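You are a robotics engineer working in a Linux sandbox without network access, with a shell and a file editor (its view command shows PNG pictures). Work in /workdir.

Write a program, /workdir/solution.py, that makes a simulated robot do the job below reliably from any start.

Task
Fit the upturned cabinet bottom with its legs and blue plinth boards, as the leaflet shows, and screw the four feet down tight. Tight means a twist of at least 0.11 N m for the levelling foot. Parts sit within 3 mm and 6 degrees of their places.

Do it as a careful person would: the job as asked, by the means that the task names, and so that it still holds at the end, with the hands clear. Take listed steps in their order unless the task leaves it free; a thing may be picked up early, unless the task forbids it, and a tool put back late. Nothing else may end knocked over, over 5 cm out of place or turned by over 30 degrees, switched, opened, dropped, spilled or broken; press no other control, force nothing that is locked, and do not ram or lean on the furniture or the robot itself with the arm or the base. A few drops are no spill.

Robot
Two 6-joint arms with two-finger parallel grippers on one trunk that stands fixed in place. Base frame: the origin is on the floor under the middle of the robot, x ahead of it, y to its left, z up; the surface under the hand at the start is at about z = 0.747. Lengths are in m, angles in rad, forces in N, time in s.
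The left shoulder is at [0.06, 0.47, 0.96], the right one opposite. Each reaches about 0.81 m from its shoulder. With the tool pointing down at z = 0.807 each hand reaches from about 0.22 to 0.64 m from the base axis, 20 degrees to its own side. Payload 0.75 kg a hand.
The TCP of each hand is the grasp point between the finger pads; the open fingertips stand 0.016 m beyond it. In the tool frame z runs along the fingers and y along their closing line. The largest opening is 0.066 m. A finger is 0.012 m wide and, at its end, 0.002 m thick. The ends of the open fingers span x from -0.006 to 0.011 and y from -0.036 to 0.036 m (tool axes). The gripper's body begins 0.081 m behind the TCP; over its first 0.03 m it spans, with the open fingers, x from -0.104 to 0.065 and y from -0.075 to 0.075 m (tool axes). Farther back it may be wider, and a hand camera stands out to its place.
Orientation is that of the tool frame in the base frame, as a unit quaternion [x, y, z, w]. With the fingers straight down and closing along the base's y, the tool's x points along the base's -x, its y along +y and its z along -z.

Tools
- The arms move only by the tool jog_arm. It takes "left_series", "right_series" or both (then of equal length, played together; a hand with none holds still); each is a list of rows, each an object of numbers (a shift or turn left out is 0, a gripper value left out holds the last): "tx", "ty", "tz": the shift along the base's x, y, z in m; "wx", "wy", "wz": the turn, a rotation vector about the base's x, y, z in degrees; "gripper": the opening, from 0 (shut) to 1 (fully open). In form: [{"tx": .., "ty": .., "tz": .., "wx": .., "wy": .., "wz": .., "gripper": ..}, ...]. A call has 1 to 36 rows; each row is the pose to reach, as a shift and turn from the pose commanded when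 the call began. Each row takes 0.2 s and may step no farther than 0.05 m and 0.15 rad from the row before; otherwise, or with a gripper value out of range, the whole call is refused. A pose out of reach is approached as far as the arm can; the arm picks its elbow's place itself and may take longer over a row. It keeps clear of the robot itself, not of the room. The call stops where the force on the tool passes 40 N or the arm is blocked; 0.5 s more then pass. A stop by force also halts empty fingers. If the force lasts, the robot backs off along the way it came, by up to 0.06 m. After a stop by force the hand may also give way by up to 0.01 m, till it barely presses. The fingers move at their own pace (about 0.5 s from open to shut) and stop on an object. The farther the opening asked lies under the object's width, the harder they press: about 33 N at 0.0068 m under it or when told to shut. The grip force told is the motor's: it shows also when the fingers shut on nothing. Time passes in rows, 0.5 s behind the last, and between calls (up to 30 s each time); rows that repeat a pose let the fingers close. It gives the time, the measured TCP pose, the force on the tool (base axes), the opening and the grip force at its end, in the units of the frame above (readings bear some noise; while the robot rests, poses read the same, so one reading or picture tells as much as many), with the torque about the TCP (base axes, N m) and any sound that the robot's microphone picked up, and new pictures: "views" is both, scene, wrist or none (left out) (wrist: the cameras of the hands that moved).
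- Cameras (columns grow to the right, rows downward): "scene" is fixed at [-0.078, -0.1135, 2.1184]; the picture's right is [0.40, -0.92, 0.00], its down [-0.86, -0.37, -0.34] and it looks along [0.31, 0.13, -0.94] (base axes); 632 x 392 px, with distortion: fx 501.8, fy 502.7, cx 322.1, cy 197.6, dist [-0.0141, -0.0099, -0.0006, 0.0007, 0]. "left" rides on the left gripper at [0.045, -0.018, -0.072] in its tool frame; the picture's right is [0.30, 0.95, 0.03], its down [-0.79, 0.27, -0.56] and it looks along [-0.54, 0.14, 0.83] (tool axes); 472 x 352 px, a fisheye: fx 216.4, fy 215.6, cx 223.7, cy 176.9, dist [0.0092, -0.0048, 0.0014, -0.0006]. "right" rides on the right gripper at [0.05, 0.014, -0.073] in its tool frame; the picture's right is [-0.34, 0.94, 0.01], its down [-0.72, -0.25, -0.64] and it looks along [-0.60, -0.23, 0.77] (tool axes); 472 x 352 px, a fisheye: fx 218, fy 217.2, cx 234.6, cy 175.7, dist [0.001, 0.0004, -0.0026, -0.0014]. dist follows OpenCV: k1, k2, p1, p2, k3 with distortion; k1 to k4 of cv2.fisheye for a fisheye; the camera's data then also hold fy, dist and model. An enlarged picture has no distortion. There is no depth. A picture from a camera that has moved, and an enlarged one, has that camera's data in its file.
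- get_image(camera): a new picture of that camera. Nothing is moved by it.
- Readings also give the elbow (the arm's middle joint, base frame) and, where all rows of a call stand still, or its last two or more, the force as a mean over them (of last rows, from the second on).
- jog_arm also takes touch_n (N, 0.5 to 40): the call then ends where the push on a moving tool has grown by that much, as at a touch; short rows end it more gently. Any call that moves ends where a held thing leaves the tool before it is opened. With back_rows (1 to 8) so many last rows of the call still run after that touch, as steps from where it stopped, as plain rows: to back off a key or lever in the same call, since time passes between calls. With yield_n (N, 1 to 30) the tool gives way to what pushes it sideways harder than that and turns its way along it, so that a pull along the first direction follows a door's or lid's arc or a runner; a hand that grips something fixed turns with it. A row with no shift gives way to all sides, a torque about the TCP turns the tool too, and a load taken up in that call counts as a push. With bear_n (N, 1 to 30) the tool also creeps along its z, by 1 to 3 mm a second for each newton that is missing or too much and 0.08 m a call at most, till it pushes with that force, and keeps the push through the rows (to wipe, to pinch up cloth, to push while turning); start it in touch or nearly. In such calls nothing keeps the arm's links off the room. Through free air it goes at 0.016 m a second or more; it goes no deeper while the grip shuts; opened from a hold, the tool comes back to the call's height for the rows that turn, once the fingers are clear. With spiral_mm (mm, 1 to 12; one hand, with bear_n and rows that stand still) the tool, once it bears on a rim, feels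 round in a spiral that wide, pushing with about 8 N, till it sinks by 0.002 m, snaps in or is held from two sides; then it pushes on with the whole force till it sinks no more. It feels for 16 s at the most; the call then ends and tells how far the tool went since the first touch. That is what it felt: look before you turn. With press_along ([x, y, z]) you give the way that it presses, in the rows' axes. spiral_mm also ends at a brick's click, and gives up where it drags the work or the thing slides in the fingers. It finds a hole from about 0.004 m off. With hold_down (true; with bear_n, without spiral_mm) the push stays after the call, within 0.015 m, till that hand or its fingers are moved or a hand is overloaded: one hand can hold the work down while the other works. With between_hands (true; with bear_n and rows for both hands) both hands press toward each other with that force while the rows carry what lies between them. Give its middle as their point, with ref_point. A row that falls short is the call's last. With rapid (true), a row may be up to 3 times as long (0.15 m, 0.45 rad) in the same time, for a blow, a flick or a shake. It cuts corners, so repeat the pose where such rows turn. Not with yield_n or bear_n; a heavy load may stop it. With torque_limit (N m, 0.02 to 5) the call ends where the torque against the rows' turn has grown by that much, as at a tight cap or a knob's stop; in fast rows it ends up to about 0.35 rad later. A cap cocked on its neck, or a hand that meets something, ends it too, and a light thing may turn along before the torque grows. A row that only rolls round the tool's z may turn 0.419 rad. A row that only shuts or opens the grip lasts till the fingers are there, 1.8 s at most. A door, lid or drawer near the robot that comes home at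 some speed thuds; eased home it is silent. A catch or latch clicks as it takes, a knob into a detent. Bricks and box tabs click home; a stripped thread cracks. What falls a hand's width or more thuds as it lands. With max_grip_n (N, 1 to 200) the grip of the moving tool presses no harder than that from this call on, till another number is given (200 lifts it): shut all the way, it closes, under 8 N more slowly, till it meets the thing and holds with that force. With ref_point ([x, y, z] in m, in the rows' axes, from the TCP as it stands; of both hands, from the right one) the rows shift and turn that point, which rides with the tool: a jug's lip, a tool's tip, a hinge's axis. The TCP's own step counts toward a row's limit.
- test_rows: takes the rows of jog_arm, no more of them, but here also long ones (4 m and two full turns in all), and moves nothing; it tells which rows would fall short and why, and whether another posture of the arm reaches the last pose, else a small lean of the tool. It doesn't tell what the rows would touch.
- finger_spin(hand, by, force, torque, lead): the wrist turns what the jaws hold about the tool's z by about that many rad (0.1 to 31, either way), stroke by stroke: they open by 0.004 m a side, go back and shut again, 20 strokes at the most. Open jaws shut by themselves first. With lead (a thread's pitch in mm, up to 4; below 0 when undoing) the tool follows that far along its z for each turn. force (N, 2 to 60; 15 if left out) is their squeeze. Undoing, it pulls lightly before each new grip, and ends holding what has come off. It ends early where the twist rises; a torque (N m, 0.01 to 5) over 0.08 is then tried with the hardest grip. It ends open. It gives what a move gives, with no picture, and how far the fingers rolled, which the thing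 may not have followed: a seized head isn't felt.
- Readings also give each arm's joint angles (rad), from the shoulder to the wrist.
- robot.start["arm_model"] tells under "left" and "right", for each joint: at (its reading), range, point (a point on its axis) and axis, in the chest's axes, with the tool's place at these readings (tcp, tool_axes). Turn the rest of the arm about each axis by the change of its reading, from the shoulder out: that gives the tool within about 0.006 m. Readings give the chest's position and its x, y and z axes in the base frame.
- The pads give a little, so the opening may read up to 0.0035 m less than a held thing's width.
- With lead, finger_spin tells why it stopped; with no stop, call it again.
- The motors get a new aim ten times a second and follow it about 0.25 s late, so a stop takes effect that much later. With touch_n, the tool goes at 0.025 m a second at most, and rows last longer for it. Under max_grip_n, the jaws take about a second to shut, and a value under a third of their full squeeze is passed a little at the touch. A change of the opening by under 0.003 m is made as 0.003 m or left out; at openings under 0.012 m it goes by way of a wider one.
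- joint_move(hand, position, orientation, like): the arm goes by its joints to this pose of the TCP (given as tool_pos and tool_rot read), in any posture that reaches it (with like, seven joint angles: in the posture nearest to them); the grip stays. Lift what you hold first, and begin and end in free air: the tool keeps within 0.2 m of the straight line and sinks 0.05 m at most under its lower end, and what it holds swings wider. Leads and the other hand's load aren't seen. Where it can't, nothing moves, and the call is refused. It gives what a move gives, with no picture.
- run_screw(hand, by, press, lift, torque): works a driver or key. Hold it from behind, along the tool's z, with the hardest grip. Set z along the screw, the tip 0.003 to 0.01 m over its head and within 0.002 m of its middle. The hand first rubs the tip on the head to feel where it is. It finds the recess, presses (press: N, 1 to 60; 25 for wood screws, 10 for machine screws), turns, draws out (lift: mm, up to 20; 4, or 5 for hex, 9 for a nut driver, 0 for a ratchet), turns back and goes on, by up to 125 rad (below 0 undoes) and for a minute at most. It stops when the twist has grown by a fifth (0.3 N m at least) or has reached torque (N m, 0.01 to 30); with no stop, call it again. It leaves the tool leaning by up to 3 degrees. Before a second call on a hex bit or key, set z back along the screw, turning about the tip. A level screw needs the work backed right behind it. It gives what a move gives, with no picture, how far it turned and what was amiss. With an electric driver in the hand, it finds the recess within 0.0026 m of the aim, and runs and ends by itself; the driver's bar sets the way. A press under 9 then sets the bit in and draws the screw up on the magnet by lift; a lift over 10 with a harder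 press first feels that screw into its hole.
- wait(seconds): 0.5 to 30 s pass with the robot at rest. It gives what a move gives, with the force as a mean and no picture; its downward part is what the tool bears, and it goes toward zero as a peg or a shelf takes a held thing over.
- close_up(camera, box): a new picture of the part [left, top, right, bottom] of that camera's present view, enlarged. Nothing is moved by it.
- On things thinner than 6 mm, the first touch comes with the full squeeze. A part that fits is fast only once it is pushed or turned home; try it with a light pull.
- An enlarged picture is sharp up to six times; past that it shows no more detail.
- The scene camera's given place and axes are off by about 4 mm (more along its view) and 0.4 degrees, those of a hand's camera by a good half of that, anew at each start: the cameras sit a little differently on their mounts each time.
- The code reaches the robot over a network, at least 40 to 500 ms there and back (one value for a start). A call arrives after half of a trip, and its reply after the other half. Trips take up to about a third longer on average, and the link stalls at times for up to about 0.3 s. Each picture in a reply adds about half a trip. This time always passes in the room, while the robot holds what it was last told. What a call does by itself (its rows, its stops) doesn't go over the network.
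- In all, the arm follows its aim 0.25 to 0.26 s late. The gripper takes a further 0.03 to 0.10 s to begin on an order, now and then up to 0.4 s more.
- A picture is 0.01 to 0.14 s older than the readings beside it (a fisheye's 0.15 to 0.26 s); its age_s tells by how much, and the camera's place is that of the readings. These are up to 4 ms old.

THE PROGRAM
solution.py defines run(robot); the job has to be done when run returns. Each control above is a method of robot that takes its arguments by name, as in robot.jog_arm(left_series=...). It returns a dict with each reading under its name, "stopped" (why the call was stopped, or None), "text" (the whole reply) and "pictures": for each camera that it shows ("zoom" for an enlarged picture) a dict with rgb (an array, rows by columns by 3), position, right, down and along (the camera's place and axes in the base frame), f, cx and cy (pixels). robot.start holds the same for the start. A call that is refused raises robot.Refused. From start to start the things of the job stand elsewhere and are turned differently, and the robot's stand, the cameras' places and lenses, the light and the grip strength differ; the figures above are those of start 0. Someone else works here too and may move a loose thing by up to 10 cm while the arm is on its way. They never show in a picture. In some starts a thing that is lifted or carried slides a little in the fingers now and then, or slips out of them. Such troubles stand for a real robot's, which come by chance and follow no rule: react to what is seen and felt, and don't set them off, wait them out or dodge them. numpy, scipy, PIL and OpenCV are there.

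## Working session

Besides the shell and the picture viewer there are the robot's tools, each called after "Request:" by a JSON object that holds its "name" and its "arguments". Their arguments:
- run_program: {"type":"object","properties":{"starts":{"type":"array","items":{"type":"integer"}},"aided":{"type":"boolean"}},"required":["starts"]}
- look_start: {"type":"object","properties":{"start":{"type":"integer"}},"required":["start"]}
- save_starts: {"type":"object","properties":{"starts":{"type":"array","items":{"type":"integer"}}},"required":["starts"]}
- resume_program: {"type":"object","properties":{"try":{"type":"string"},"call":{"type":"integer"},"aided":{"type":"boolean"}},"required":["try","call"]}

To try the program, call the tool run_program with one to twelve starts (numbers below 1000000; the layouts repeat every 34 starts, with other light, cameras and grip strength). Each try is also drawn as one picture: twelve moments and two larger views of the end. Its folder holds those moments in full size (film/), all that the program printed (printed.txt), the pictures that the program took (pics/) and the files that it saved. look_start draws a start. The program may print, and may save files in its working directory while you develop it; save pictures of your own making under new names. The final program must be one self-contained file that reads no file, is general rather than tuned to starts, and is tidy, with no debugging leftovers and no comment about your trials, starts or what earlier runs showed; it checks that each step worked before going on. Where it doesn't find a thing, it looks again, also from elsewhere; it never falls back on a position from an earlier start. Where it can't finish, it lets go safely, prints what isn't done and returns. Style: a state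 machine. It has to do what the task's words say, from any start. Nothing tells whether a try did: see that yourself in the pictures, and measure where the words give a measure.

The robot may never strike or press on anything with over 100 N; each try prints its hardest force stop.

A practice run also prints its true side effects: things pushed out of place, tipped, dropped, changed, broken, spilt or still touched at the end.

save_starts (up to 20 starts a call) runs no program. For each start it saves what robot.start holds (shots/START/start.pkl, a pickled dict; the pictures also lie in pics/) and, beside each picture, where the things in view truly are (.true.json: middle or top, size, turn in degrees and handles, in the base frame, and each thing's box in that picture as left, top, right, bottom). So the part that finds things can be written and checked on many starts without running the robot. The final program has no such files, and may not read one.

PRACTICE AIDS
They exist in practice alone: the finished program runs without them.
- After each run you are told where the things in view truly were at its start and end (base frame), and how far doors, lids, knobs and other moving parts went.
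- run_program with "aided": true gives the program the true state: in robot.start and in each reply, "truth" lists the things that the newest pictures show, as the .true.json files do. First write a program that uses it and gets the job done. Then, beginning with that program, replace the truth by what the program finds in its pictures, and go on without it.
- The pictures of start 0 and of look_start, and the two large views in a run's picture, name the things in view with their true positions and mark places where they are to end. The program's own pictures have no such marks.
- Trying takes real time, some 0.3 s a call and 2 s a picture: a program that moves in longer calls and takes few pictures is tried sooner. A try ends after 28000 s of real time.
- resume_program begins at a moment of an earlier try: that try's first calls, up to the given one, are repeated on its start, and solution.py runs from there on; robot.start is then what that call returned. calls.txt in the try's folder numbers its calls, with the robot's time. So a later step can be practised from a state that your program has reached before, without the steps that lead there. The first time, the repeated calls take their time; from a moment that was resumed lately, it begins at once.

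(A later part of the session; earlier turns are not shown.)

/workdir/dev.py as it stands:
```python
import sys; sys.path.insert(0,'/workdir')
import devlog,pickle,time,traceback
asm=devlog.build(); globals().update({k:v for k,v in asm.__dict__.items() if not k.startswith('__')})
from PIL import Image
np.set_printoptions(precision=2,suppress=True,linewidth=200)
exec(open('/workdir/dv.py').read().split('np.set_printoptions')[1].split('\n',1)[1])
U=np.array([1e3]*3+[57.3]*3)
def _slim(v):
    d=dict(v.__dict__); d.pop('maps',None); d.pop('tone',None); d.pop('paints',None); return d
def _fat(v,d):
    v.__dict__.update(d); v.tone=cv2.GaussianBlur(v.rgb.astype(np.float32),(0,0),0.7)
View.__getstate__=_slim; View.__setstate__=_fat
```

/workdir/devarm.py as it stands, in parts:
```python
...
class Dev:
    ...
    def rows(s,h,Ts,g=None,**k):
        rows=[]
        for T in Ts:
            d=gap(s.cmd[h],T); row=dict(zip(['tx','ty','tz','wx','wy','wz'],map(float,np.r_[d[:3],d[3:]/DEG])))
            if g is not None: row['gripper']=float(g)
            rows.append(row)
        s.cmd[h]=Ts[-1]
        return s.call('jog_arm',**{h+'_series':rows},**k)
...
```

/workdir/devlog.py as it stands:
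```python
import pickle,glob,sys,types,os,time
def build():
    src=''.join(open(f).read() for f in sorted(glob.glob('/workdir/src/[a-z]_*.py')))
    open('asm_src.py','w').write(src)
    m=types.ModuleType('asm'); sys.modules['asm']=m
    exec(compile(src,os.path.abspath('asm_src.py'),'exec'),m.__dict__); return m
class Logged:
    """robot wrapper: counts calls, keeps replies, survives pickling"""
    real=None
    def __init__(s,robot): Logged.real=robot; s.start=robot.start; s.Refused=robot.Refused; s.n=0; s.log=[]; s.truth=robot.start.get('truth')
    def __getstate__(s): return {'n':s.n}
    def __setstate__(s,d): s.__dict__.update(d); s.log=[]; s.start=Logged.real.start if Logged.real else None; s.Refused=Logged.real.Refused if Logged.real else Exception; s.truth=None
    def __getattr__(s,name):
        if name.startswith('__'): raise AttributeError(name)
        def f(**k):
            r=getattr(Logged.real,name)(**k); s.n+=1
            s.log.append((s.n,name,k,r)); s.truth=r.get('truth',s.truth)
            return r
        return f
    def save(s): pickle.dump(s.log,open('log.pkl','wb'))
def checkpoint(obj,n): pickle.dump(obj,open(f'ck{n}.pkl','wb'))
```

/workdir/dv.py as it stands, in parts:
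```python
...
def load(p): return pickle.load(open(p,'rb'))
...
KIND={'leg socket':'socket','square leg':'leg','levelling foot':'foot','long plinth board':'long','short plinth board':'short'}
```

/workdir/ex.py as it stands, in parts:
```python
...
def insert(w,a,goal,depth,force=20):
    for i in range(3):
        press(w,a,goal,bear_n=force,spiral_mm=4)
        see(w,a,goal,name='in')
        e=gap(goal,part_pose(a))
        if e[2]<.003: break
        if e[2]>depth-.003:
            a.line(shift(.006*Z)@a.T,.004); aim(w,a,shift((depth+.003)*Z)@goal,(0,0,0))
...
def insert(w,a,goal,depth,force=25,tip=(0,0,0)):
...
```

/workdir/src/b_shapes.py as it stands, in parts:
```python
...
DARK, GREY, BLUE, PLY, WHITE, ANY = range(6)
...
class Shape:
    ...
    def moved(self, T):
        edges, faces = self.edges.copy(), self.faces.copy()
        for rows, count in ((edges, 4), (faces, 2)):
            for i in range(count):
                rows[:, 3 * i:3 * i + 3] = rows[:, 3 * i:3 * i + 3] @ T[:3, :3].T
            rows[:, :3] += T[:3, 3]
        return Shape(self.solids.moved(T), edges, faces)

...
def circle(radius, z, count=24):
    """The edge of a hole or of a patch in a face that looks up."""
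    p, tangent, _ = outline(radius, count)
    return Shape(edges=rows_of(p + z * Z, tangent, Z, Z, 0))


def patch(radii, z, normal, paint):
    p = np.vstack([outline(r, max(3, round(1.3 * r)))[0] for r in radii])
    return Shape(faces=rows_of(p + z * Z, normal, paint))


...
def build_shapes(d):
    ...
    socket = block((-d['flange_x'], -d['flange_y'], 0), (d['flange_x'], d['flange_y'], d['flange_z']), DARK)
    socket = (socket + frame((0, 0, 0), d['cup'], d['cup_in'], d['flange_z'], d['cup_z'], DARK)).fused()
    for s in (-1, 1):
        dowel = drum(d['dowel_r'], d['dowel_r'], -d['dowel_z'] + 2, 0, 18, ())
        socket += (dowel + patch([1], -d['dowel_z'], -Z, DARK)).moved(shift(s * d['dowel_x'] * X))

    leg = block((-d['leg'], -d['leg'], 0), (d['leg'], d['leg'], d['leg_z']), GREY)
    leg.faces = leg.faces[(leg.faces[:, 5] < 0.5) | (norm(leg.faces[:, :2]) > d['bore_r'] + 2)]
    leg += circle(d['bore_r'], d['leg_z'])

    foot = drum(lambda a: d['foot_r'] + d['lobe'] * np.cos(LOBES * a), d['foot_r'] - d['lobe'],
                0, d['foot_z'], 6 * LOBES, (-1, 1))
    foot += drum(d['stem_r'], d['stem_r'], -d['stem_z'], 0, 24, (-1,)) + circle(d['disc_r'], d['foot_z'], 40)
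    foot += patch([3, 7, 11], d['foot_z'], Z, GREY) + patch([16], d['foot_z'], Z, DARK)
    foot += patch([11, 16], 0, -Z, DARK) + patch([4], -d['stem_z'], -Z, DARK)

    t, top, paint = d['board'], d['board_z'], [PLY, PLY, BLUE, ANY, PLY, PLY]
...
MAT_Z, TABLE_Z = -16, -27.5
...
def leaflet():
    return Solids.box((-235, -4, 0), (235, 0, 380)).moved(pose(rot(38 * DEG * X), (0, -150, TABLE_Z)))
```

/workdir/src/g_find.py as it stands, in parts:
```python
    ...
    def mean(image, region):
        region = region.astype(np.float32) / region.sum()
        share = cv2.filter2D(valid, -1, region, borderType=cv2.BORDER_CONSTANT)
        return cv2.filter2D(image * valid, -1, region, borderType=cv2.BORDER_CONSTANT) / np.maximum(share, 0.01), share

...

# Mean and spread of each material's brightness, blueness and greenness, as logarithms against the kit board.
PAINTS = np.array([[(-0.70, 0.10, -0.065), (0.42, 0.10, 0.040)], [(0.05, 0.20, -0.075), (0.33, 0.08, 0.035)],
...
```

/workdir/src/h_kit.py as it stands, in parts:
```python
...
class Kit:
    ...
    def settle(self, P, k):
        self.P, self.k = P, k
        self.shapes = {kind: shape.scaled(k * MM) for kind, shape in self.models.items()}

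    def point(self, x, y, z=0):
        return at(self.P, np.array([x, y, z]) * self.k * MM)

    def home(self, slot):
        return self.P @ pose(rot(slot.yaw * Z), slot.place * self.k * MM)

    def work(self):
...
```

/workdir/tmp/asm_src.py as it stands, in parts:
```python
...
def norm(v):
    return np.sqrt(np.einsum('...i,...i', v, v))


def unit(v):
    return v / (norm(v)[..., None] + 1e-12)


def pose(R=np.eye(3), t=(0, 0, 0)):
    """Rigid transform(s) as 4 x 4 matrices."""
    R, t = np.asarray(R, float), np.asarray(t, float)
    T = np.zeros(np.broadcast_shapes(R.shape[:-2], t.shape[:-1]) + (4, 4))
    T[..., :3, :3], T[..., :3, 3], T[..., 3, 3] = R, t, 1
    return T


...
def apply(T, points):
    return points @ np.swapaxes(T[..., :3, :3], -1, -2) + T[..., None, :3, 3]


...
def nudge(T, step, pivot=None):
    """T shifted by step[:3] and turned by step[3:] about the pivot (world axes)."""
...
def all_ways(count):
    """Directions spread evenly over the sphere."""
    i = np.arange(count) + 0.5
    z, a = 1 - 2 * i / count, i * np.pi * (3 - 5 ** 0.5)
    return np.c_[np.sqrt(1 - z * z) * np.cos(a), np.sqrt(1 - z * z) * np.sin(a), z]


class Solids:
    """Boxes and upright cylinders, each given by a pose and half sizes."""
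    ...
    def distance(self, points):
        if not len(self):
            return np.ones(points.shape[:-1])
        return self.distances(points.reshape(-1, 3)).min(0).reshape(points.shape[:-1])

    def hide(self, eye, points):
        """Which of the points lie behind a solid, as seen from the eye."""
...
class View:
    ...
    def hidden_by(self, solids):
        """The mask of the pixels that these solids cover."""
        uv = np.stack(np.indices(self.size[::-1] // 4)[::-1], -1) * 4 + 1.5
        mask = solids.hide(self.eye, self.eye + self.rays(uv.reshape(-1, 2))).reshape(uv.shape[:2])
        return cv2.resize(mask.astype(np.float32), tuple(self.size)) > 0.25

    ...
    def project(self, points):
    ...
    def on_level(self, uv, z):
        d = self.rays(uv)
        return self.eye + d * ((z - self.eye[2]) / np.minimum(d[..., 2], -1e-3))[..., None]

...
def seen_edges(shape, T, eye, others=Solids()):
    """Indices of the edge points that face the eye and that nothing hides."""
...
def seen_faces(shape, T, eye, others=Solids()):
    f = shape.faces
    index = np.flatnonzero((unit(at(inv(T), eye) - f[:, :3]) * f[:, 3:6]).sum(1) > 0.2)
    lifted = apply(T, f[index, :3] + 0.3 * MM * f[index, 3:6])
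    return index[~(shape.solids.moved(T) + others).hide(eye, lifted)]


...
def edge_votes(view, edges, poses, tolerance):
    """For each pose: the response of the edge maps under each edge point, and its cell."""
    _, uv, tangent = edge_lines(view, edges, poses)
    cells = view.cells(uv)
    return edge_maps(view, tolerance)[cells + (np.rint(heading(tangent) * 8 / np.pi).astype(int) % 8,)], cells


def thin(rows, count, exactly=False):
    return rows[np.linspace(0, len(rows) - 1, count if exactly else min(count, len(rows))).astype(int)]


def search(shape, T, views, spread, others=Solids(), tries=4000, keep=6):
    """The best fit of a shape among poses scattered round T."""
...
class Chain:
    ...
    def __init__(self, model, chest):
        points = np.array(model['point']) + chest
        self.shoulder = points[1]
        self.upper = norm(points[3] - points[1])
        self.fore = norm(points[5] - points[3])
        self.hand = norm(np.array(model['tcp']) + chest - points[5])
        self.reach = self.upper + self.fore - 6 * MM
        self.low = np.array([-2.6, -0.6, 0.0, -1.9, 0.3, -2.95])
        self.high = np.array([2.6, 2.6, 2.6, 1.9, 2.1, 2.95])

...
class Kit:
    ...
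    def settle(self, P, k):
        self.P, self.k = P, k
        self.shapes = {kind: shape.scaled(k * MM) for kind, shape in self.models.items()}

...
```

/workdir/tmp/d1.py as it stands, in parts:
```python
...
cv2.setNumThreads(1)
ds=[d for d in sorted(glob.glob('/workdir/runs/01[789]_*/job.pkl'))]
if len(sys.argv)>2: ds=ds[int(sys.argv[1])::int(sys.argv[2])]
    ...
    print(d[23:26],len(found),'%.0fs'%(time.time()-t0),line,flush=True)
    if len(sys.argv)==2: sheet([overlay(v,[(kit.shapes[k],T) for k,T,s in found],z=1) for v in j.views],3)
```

View /workdir/tmp/m.png

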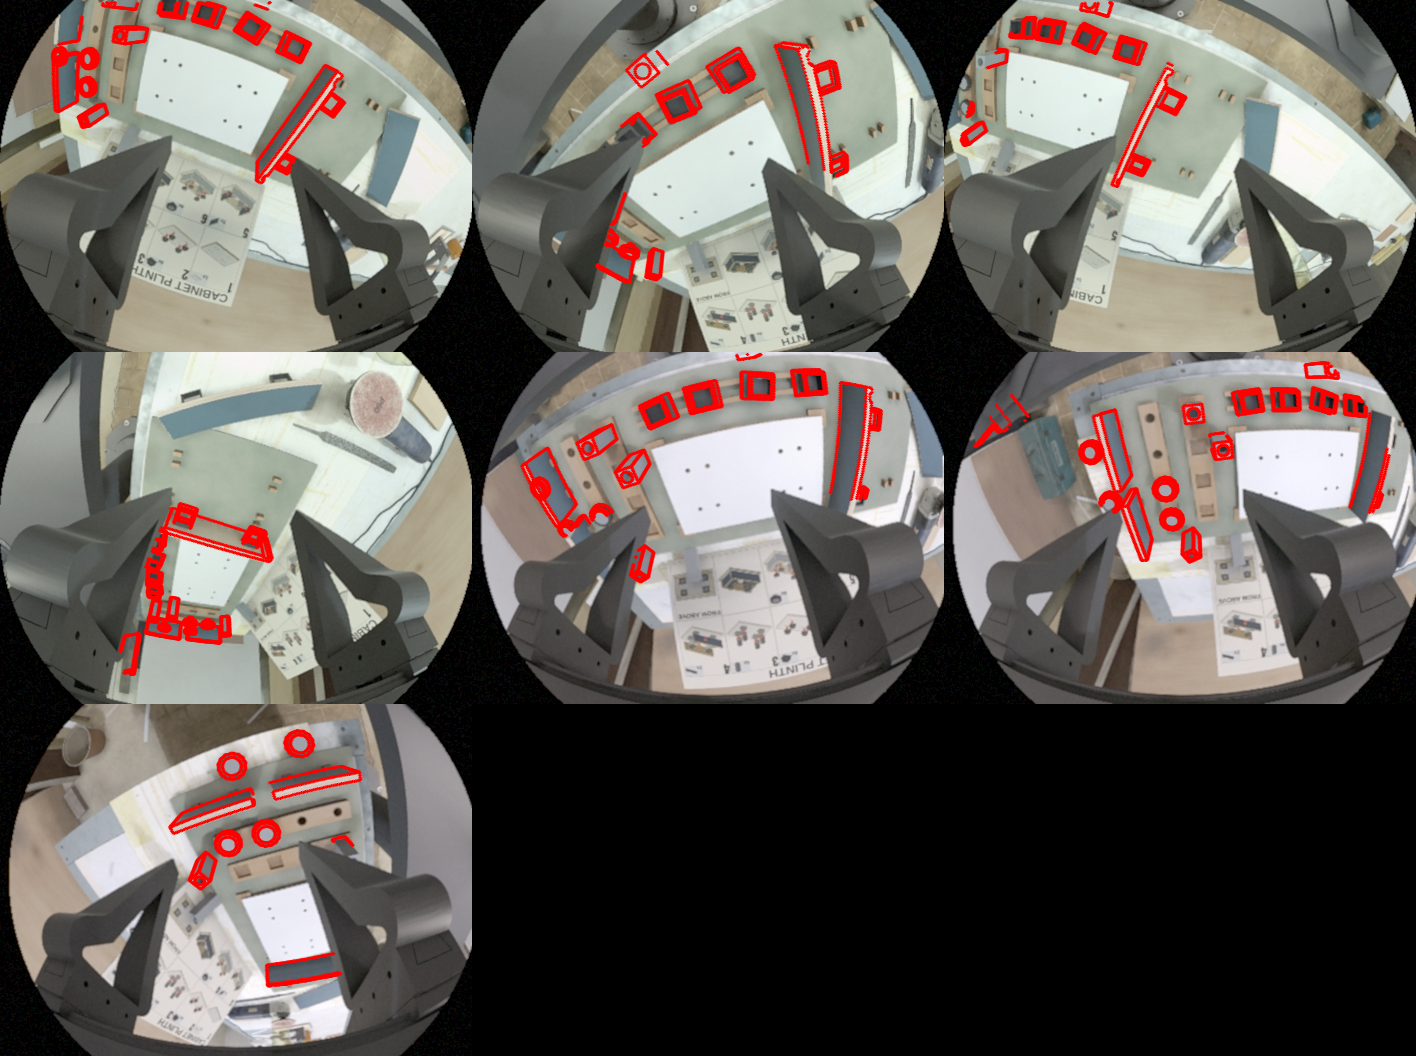

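```bash
cd /workdir; python - <<'E'
p='src/g_find.py'; s=open(p).read()
s=s[:s.index("# Mean and spread of each")]+'''# Brightness, blueness and greenness of each material, as logarithms against the kit board:
# on an upright face, on one that looks up, and their spread.
PAINTS = np.array([[(-0.95, 0.07, -0.050), (-0.45, 0.12, -0.070), (0.36, 0.10, 0.040)],
                   [(-0.20, 0.15, -0.060), (0.25, 0.21, -0.080), (0.25, 0.08, 0.035)],
                   [(-0.58, 0.43, -0.040), (-0.10, 0.52, -0.040), (0.28, 0.15, 0.045)],
                   [(-0.22, -0.16, -0.030), (0.55, -0.07, -0.060), (0.28, 0.10, 0.035)]])
WAYS = all_ways(200)


class Template:
    """What a part shows toward each direction: points on its edges, on its faces and just beside it."""

    def __init__(self, shape):
        self.middle = shape.middle
        self.materials = np.intersect1d(shape.faces[:, 6], range(4)).astype(int)
        solids, rng = shape.solids, np.random.default_rng(0)
        cloud = rng.uniform(shape.points.min(0), shape.points.max(0), (400, 3))
        self.core = cloud[solids.distance(cloud) < 0][:14]
        grown = Solids(solids.T, solids.half + 2.5 * MM, solids.is_round)
        edges, faces, beside = [], [], []
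        for way in WAYS:
            eye = self.middle + 0.4 * way
            edges.append(thin(shape.edges[seen_edges(shape, pose(), eye), :6], 96, True))
            shown = shape.faces[seen_faces(shape, pose(), eye)]
            faces.append(thin(np.repeat(shown, np.ceil(5 * abs(shown[:, 3:6] @ way)).astype(int), 0), 64, True))
            ring = (edges[-1][:, :3] + 6 * MM * unit(np.cross(rng.normal(size=(3, 96, 3)), way))).reshape(-1, 3)
            beside.append(thin(ring[~grown.hide(eye, 2 * ring - eye)], 24, True))
        self.edges, self.faces, self.beside = np.array(edges), np.array(faces), np.array(beside)


class Scout:
    """Seeks parts in views whose cameras are known, by their edges and colours."""

    LOW, HIGH, CELL = np.array([-560, -260, -30]) * MM, np.array([560, 300, 110]) * MM, 6 * MM
    WORTH = dict(long=2.2, short=1.2, leg=1.0, socket=0.9, foot=1.0)

    def __init__(self, kit, views):
        self.kit, self.views = kit, views
        self.rng = np.random.default_rng(len(views))
        self.free, self.paints = [], []
        for view in views:
            free = ~(view.blind | view.hidden_by(view.fingers))
            self.free.append(np.pad(free, 1))
            self.paints.append(np.pad(self.paint_maps(view, free), ((1, 1), (1, 1), (0, 2), (0, 0))))

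    def paint_maps(self, view, free):
        """For each material, upright and looking up: the log odds that a pixel shows it."""
        uv = np.stack(np.indices(free.shape)[::-1], -1)
        x, y, _ = np.moveaxis(apply(inv(self.kit.P), view.on_level(uv, self.kit.point(0, 0, MAT_Z)[2])), -1, 0) / MM
        tone = np.log(view.tone + 5) @ np.array([[1 / 3, -1, -0.5], [1 / 3, 0, 1], [1 / 3, 1, -0.5]], np.float32)
        area = free & (abs(x) < 480) & (abs(y - 25) < 220)
        mat = tone[area & (abs(x) < 350) & (abs(y - 25) < 150) & ((abs(x) > 145) | (abs(y) > 100))]
        maps = np.zeros(free.shape + (4, 2), np.float32)
        if len(mat) > 500:
            tone = tone - np.median(mat[mat[:, 2] > np.median(mat[:, 2])], 0) + [0, 0, 0.015]
            for material, up in np.ndindex(4, 2):
                like = np.exp(-0.5 * norm((tone - PAINTS[material, up]) / PAINTS[material, 2]) ** 2)
                maps[..., material, up] = np.log(0.1 + like / (like[area].mean() + 0.1 * like + 1e-3))
        return maps

    def explain(self, solids):
        """Takes the pixels that these solids cover out of the search."""
        for view, free in zip(self.views, self.free):
            free[1:-1, 1:-1] &= ~view.hidden_by(solids)

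    def features(self, kind, poses, tolerance=1):
        template = self.kit.template(kind)
        out = np.zeros((len(poses), len(self.views), 5))
        for i, (view, free, paint) in enumerate(zip(self.views, self.free, self.paints)):
            uv = view.project(at(poses, template.middle))
            index = np.flatnonzero((abs(uv - view.size / 2) < view.size / 2 + 20).all(1))
            T = poses[index]
            sight = at(inv(T), view.eye) - template.middle
            way = (sight @ WAYS.T).argmax(1)
            edges, faces, beside = (rows[way, ::tolerance] for rows in (template.edges, template.faces, template.beside))
            votes, cells = edge_votes(view, edges, T, tolerance)
            lines = ((votes - 0.38 - 0.05 * tolerance) * free[cells]).mean(1)
            share = free[cells].mean(1)
            cells = view.cells(view.project(apply(T, faces[..., :3])))
            up = (faces[..., 3:6] * T[:, None, 2, :3]).sum(2) > 0.45
            colours = (paint[cells + (faces[..., 6].astype(int), up.astype(int))] * free[cells]).mean(1)
            cells = view.cells(view.project(apply(T, beside)))
            spill = (paint[cells][:, :, template.materials].max((2, 3), initial=0) * free[cells]).mean(1)
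            out[index, i] = np.c_[lines, colours, spill, share, np.minimum(0.4 / norm(sight), 1) ** 2]
        return out

    def evidence(self, kind, poses, tolerance=1):
        f = self.features(kind, poses, tolerance)
        return (np.maximum(f[..., :4] @ WEIGHTS, -0.6) * f[..., 4]).sum(1) - 0.5 * (poses[:, 2, 2] < 0.999)

    def seeds(self, kind, tilted, count):
        """Random poses of a part at rest, where the pictures show its colours."""
        kit, template, rng = self.kit, self.kit.template(kind), self.rng
        grid = np.stack(np.meshgrid(*map(np.arange, self.LOW, self.HIGH, [self.CELL] * 3), indexing='ij'), -1)
        points = apply(kit.P, grid.reshape(-1, 3))
        votes = -9.0 * kit.leaflet().hide(kit.point(0, 0, 400), points)
        for view, free, paint in zip(self.views, self.free, self.paints):
            odds = cv2.GaussianBlur(paint[:, :, template.materials].max((2, 3), initial=-1.5) * free, (0, 0), 2)
            votes += odds[view.cells(view.project(points))]
        votes = np.clip(votes, -3, 4).reshape(grid.shape[:3])
        weights = np.exp(np.minimum(votes[:, :, 2:12].max(2), 2.5)).ravel()
        n = 30 * count
        centres = grid[:, :, 0].reshape(-1, 3)[rng.choice(len(weights), n, p=weights / weights.sum())]
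        axes = np.eye(3)[rng.integers(1 + (kind == 'socket'), size=n)]
        R = rot(rng.uniform(-np.pi, np.pi, (n, 1)) * Z) @ rot(tilted * rng.uniform(-np.pi, np.pi, (n, 1)) * axes)
        centres[:, 2] = rng.uniform(TABLE_Z, 0, n) * MM - (R[:, 2] @ (kit.shapes[kind].corners - template.core[0]).T).min(1)
        poses = pose(R, centres - R @ template.core[0])
        cells = np.clip(np.rint((apply(poses, template.core) - self.LOW) / self.CELL).astype(int), 0, np.array(votes.shape) - 1)
        scores = votes[tuple(cells.T)].mean(0)
        return kit.P @ self.distinct(kind, poses, scores, count, count // 25)

    def distinct(self, kind, poses, scores, count, each):
        """The best poses, of which only so many may lie at one place."""
        order = np.argsort(-scores)[:10 * count + 3000]
        centres = at(poses[order], self.kit.shapes[kind].middle)
        chosen = []
        while len(order) and len(chosen) < count:
            near = norm(centres - centres[0]) < 0.02
            chosen += list(order[near][:each])
            order, centres = order[~near], centres[~near]
        return poses[chosen]

    def climb(self, kind, poses, rounds):
        """Improves poses by random steps; those that stand upright stay so."""
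        shape = self.kit.shapes[kind]
        swing = min(0.3, 0.012 / norm(shape.corners - shape.middle).max())
        scatter = np.array([1.5 * MM / swing, 5 * MM, 4 * MM, 0.3, swing, swing])
        for tolerance, size, count, each in rounds:
            poses = self.distinct(kind, poses, self.evidence(kind, poses, tolerance), count, each)
            steps = self.rng.normal(size=(24, len(poses), 6)) * scatter * size * (self.rng.random((24, len(poses), 6)) < 0.6)
            steps[:2] = 0
            steps[1, :, 5] = np.pi / 2
            steps[:, poses[:, 2, 2] > 0.9999, 3:5] = 0
            poses = (poses @ nudge(pose(), steps.reshape(-1, 6), shape.middle).reshape(24, -1, 4, 4)).reshape(-1, 4, 4)
        return self.distinct(kind, poses, self.evidence(kind, poses), 12, 1)

    def candidates(self, kind, tilted):
        return self.climb(kind, self.seeds(kind, tilted, 10000),
                          ((3, 1, 200, 10), (2, 0.6, 100, 6), (2, 0.5, 60, 4), (1, 0.3, 40, 3), (1, 0.2, 24, 2)))

    def polish(self, kind, T):
        """The best pose of a part that lies about here, upright or not."""
        middle = self.kit.shapes[kind].middle
        steps = self.rng.normal(size=(3000, 6)) * [5 * MM, 5 * MM, 8 * MM, 0.5, 0.5, 0.5]
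        steps[1500:, 3:] = np.outer(self.rng.uniform(-np.pi, np.pi, 1500), T[:3, 0])
        rounds = ((2, 0.8, 20, 20), (1, 0.5, 12, 12)) + ((1, 0.3, 6, 6), (1, 0.15, 4, 4)) * 2
        best = np.array([self.climb(kind, poses, rounds)[0] for poses in (T[None], nudge(T, steps, at(T, middle)))])
        return best[self.evidence(kind, best).argmax()]

    def find(self, wanted):
        """Up to the wanted number of parts of each kind: the clear ones first, then those that lie askew."""
        wanted, found = dict(wanted), []
        for tilts, least in (((0,), 3.5), ((0, 1), 1.0)):
            pool = {kind: np.concatenate([self.candidates(kind, t) for t in tilts]) for kind in wanted if wanted[kind]}
            while any(wanted.values()):
                scores = {kind: self.evidence(kind, pool[kind]) for kind in wanted if wanted[kind]}
                scores = {kind: s for kind, s in scores.items() if s.max() > least}
                if not scores:
                    break
                kind = max(scores, key=lambda kind: self.WORTH[kind] * scores[kind].max())
                T = self.polish(kind, pool[kind][scores[kind].argmax()])
                found.append((kind, T, self.evidence(kind, T[None])[0]))
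                self.explain(self.kit.shapes[kind].solids.moved(T))
                wanted[kind] -= 1
        return found


WEIGHTS = np.array([5, 0.6, -0.8, 0.1])
'''
open(p,'w').write(s)
p='src/h_kit.py'; s=open(p).read()
s=s.replace("""in self.models.items()}
""","""in self.models.items()}
        self.templates = {}

    def template(self, kind):
        if kind not in self.templates:
            self.templates[kind] = Template(self.shapes[kind])
        return self.templates[kind]
""")
open(p,'w').write(s)
p='src/b_shapes.py'; s=open(p).read()
s=s.replace("leg += circle(d['bore_r'], d['leg_z'])","leg += circle(d['bore_r'], d['leg_z']) + patch([2, 4, 5], d['leg_z'], Z, DARK)")
open(p,'w').write(s)
E
cat > tmp/dd.sh <<'E'
cd /workdir; export OMP_NUM_THREADS=1; (python tmp/$1.py 0 2 > tmp/o0.txt 2>&1 &  python tmp/$1.py 1 2 > tmp/o1.txt 2>&1; wait); cat tmp/o0.txt tmp/o1.txt
E
bash tmp/dd.sh d1
```

```text
0/j 14 52s  lo8.0 lo6.4 le6.8 sh5.2 fo6.1 le6.1 le4.5 so5.4[ok so e8 t25/32 y0] fo7.5 fo6.7 sh5.6 so6.3 so2.8[BAD le e101 t133/0 y-14] le2.2[BAD le e54 t80/0 y-11]
2/j 11 52s  lo6.8 so9.5 so8.8 le4.0 le4.0 lo4.4[ok lo e3 t45/43 y0] sh4.3 sh3.8[BAD sh e95 t137/0 y71] fo1.6[BAD le e45 t47/0 y-0] so1.7[BAD le e128 t135/0 y8] so1.7[BAD le e136 t114/0 y1]
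13/ 13 39s  lo9.1 lo5.8 so12.5 so10.6 so10.1 le8.2 le7.1 le7.4 le6.6 fo5.7 sh4.4 so5.0 sh7.1
21/ 13 34s  lo8.5 lo7.1 sh9.2 so11.6 so11.3 le8.6 so8.8 sh5.9 le6.2 so4.1[BAD so e15 t0/30 y0] le5.7[BAD so e61 t127/0 y-2] le5.6[BAD so e74 t141/0 y-5] fo2.8[BAD so e133 t101/0 y-0]
24/ 12 44s  lo7.3 so11.3 so11.0 so11.0 so8.1 le6.9 lo3.6[BAD lo e11 t135/43 y0] sh6.3 sh3.7 le3.6[BAD so e87 t81/0 y33] le4.3[BAD so e56 t118/0 y-6] le3.8[BAD fo e81 t115/0 y40]
31/ 10 48s  lo7.0 le5.2 fo10.0 so9.3 sh6.2 sh3.4[BAD lo e60 t140/43 y0] fo3.6[BAD so e74 t89/3 y0] le3.0[BAD so e55 t114/0 y-6] fo3.0[BAD so e56 t88/0 y0] so1.7[BAD so e86 t99/0 y5]
51/ 11 47s  lo5.5 so11.2 so10.3 so9.7 sh6.6[BAD lo e62 t0/0 y1] so7.6 fo4.4 le8.1 le5.1[BAD so e66 t117/0 y-18] le5.3[BAD so e70 t127/0 y-9] le4.8[BAD so e65 t134/0 y-2]
64/ 16 42s  lo8.3 so11.1 sh8.1 so10.8 fo9.0 so8.4 so8.1 le6.7 le6.2 le5.4 sh4.0 le4.5 lo3.8[BAD lo e18 t178/0 y-179] fo1.8[BAD sh e104 t90/0 y-0] fo2.1[BAD le e84 t85/0 y-0] fo2.4[BAD le e76 t88/0 y-0]
1/j 13 47s  lo7.4 lo4.9 le8.9 fo8.3 le7.5 sh6.0 le6.9 le5.7 fo8.0 fo7.1 so7.2 sh4.0[BAD le e102 t137/0 y-52] so1.8[BAD fo e7 t173/0 y-36]
14/ 10 44s  lo8.8 lo5.4 so11.0 so10.5 so8.9 so6.2 le5.6 le5.0 sh7.7 sh6.1
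22/ 9 36s  lo10.3 le9.9 so11.3 so11.0[BAD so e6 t2/0 y-88] lo4.2 sh7.3 sh6.9 so7.1 so6.6
29/ 9 39s  lo7.8 sh8.0[BAD lo e65 t0/0 y-1] so10.3 so8.4 sh5.1 le5.2 so4.6[BAD so e10 t0/0 y89] so2.7[BAD fo e131 t107/0 y-24] fo1.2[BAD fo e78 t96/0 y-0]
49/ 8 35s  so11.9 so12.3 so11.3 sh8.3[BAD lo e52 t7/0 y-1] le8.4 so8.7 sh6.5 lo3.9[BAD lo e18 t134/45 y0]
54/ 13 39s  lo8.7 lo6.5 so12.3 so11.0 sh6.0 so8.2 sh4.5 fo5.2 le4.6 le4.5 le6.3[BAD so e63 t115/0 y4] le5.7[BAD so e72 t126/0 y5] so5.5[ok so e11 t91/98 y0]
```

```bash
cd /workdir; sed -i 's/for v in j.views\],3)/for v in j.views[:3]+j.views[-3:]],3)/' tmp/d1.py; python tmp/d1.py 51
```

```text
51/ 11 45s  lo5.5 so11.2 so10.3 so9.7 sh6.6[BAD lo e62 t0/0 y1] so7.6 fo4.4 le8.1 le5.1[BAD so e66 t117/0 y-18] le5.3[BAD so e70 t127/0 y-9] le4.8[BAD so e65 t134/0 y-2]
```

View /workdir/tmp/m.png

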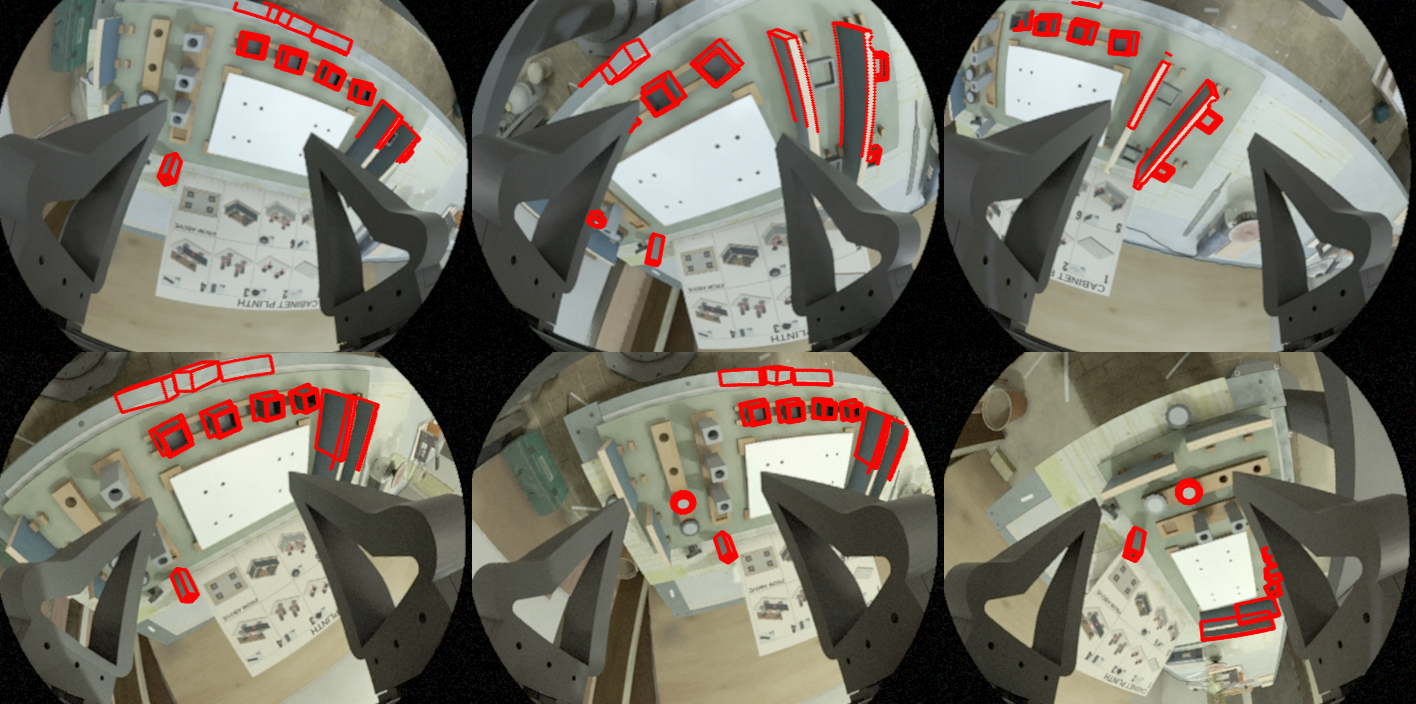

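```bash
cd /workdir; python - <<'E'
p='src/g_find.py'; s=open(p).read()
s=s.replace('''            edges.append(thin(shape.edges[seen_edges(shape, pose(), eye), :6], 96, True))
            shown = shape.faces[seen_faces(shape, pose(), eye)]
            faces.append(thin(np.repeat(shown, np.ceil(5 * abs(shown[:, 3:6] @ way)).astype(int), 0), 64, True))
''','''            shown = shape.edges[seen_edges(shape, pose(), eye), :6]
            runs = unit(np.cross(shown[:, 3:], way))
            edges.append(self.draw(shown, ((runs @ runs.T) ** 12).sum(1) ** -0.8, 96))
            shown = shape.faces[seen_faces(shape, pose(), eye)]
            faces.append(self.draw(shown, abs(shown[:, 3:6] @ way), 64))
''').replace('''np.array(faces), np.array(beside)
''','''np.array(faces), np.array(beside)

    @staticmethod
    def draw(rows, weights, count):
        return rows[np.searchsorted(np.cumsum(weights) / weights.sum(), (np.arange(count) + 0.5) / count)]
''')
s=s.replace("return kit.P @ self.distinct(kind, poses, scores, count, count // 25)","""_, place = np.unique(np.rint(centres[:, :2] / 0.015) @ [1000, 1], return_inverse=True)
        order = np.lexsort((-scores, place))
        rank = np.arange(n) - np.searchsorted(place[order], place[order])
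        return kit.P @ poses[order[np.argsort(rank / (0.002 * count) - scores[order])[:count]]]""")
s=s.replace("self.seeds(kind, tilted, 10000)","self.seeds(kind, tilted, 30000 if tilted else 15000)").replace("n = 30 * count","n = 12 * count")
s=s.replace("votes = np.clip(votes, -3, 4)","votes = np.clip(votes, -3, 2.5)")
s=s.replace("""        return (np.maximum(f[..., :4] @ WEIGHTS, -0.6) * f[..., 4]).sum(1) - 0.5 * (poses[:, 2, 2] < 0.999)""","""        total = (np.maximum(f[..., :4] @ WEIGHTS, -0.6) * f[..., 4]).sum(1)
        return 2 * total / np.sqrt((f[..., 3] * f[..., 4]).sum(1) + 0.5) - 0.7 * (poses[:, 2, 2] < 0.9999)""")
open(p,'w').write(s)
E
bash tmp/dd.sh d1
```

```text
0/j 15 41s  lo7.3 lo5.7 fo7.9 sh6.3 fo7.5 fo7.3 le7.0 so7.4 le6.4 sh4.4 le4.5 so5.8[ok so e8 t20/32 y0] so4.0 so3.9 fo4.3
2/j 16 45s  lo5.3 sh8.3 le8.3 so9.2 so8.7 fo7.3 sh5.0 fo5.6 fo5.9 fo5.1 so5.6 so5.2 le4.3 le3.7 lo4.3[ok lo e3 t42/43 y0] le2.2[BAD fo e66 t81/0 y-45]
13/ 16 41s  lo8.2 lo5.3 so10.2 sh7.5 le8.5 so9.2 so9.2 le8.0 le7.5 fo7.2 le6.9 fo6.7 sh4.2 so5.4 fo4.4[BAD fo e5 t29/44 y0] fo6.7
21/ 16 34s  lo7.0 lo5.1 sh7.9 fo9.7 fo9.3 le8.1 le8.1 fo8.0 so8.6 so8.6 so8.4 le7.5 le6.4 sh5.5 fo5.9 so4.3[BAD so e19 t0/30 y0]
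24/ 16 56s  lo6.3 so9.1 so9.2 so9.0 fo7.7 le7.5 so7.6 sh5.2 le6.1 le6.1 fo5.4 fo4.8 le4.6 lo3.7[ok lo e10 t42/43 y0] fo4.5[BAD fo e9 t116/90 y0] sh3.2
31/ 16 49s  lo5.9 fo9.5 fo9.3 sh6.7 so8.8 le7.1 fo7.2 so7.4 so7.2[BAD so e4 t1/0 y90] so7.1 le6.5 sh5.0 le4.9 lo3.9[BAD lo e5 t136/43 y0] le5.5[ok le e7 t88/90 y0] fo3.5
51/ 16 38s  lo6.0 lo4.9 sh7.3 so8.6 le7.4 so8.2 le7.4 le7.2 so8.6 so7.1 fo6.0 le5.8 sh4.6 fo5.6 fo4.6 fo3.6[ok fo e9 t44/44 y0]
64/ 16 44s  lo6.9 sh7.9 fo8.7 so9.6 so9.1 so7.9 so7.8 le7.1 le6.9 fo6.3 fo5.9 le5.5 le5.0 sh4.0 lo3.2[BAD lo e21 t0/0 y1] fo2.7[ok fo e11 t173/180 y0]
1/j 16 30s  lo6.8 lo4.8 le8.4 fo8.2 fo7.4 fo7.3 so8.0 le7.1 fo6.9 sh5.8 le7.0 so7.3 le6.4 so7.0 sh5.1 so5.5
14/ 16 47s  lo7.2 lo5.4 sh8.0 fo8.5 so9.5 so9.1 fo8.1 so8.4 fo6.8 le6.4 so6.9 le5.7 le5.6 sh4.9 fo5.3 le4.4[ok le e6 t91/90 y0]
22/ 16 43s  lo8.0 lo4.6 fo9.0 sh7.6 le8.5 so9.3 so9.8 fo7.5 le7.4 le7.3 sh5.7 so7.2 so7.2 fo6.5 le6.3 fo5.2[ok fo e6 t44/44 y0]
29/ 16 34s  lo7.6 lo7.1 so8.9 fo7.4 sh6.1 le7.4 so8.1 fo7.3 fo7.2 le7.0 le5.5 le6.0 sh4.4 so5.4 fo4.9[ok fo e9 t39/44 y0] so4.9
49/ 15 53s  lo8.7[BAD lo e15 t0/0 y-1] so10.2 so9.7 sh6.9 so9.1[BAD so e14 t0/0 y-87] le8.2 fo7.9 so8.6 le7.7 fo7.9 le7.6 sh5.7 fo6.3 fo6.5 le2.9[BAD le e15 t156/39 y0]
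54/ 16 32s  lo7.4 lo6.2 so10.1 so9.4 sh6.5 so8.2 le6.2 fo6.2 fo5.9[ok fo e2 t0/11 y0] le5.9 sh4.5 fo5.8 le5.0 le4.9 fo4.4 so5.9[ok so e10 t90/98 y0]
```

```bash
cd /workdir; python - <<'E'
p='src/g_find.py'; s=open(p).read()
s=s.replace('''    LOW, HIGH, CELL = np.array([-560, -260, -30]) * MM, np.array([560, 300, 110]) * MM, 6 * MM
''','''    CELL = 6 * MM
''').replace('''    def __init__(self, kit, views):
        self.kit, self.views = kit, views
''','''    def __init__(self, kit, views, spot=None, radius=0.0):
        self.kit, self.views = kit, views
        self.low, self.high = np.array([-0.56, -0.26, -0.03]), np.array([0.56, 0.3, 0.11])
        if spot is not None:
            self.low[:2], self.high[:2] = at(inv(kit.P), spot)[:2] + [[-radius], [radius]]
''').replace("self.LOW","self.low").replace("self.HIGH","self.high")
s=s.replace("self.core = cloud[solids.distance(cloud) < 0][:14]","self.core = cloud[solids.distance(cloud) < 0][:14]").replace("template.core[0]","template.middle")
open(p,'w').write(s)
E
cat > tmp/d2.py <<'E'
import sys; sys.path.insert(0,'/workdir')
import os,glob; os.chdir('/workdir/tmp')
from dev import *
cv2.setNumThreads(1)
ds=[d for d in sorted(glob.glob('/workdir/runs/01[789]_*/job.pkl'))][int(sys.argv[1])::int(sys.argv[2])]
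for d in ds:
    j=load(d)
    if not j.sightings: continue
    kit=Kit(); kit.settle(j.kit.P,j.kit.k)
    for t in j.truth:
        if t['tilt']<8 or t['name'] not in KIND: continue
        kind=KIND[t['name']]; t0=time.time(); sc=Scout(kit,j.views,np.array(t['centre']),.04); line=''
        for _,T,s in sc.find({kind:1}):
            line+='%.1f e%.0f t%.0f '%(s,norm(at(T,kit.shapes[kind].middle)-t['centre'])*1e3,np.arccos(min(1,T[2,2]))/DEG)
            f=sc.features(kind,T[None])[0]; line+=str((f[:,:4]*f[:,4:]).sum(0))
        print(d[23:26],kind,t['tilt'],line,'%.0fs'%(time.time()-t0))
E
bash tmp/dd.sh d2
```

```text
0/j socket 32 5.6 e6 t20 [ 0.04 -0.03  0.18  0.34] 4s
2/j long 43 4.4 e6 t139 [0.05 0.   1.94 0.29] 13s
13/ foot 44 4.3 e2 t38 [0.11 0.02 0.64 0.65] 10s
21/ socket 30 4.1 e17 t0 [0.05 0.04 0.32 0.36] 4s
24/ long 43 3.5 e11 t42 [0.06 0.   1.96 0.3 ] 16s
24/ foot 90 4.0 e10 t117 [ 0.04 -0.05  0.33  0.34] 10s
31/ leg 90 5.4 e6 t93 [0.03 0.   0.18 0.39] 12s
31/ long 43 3.8 e7 t40 [ 0.16 -0.01  2.36  0.56] 14s
51/ foot 44 3.6 e8 t46 [0.13 0.15 0.96 0.9 ] 10s
64/ foot 180 2.3 e13 t174 [0.05 0.   0.53 0.3 ] 11s
14/ leg 90 3.9 e4 t92 [0.15 0.03 0.8  0.57] 12s
22/ foot 44 5.0 e5 t44 [0.1  0.22 1.01 0.77] 11s
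29/ foot 44 3.6 e9 t45 [ 0.04 -0.05  0.4   0.36] 12s
49/ leg 39 2.8 e15 t154 [0.05 0.07 0.95 0.66] 12s
49/ long 45 4.1 e16 t143 [0.08 0.   1.51 0.27] 15s
54/ socket 98 5.6 e10 t90 [ 0.05 -0.02  0.34  0.34] 4s
54/ foot 11 5.8 e2 t0 [0.06 0.01 0.39 0.61] 4s
```

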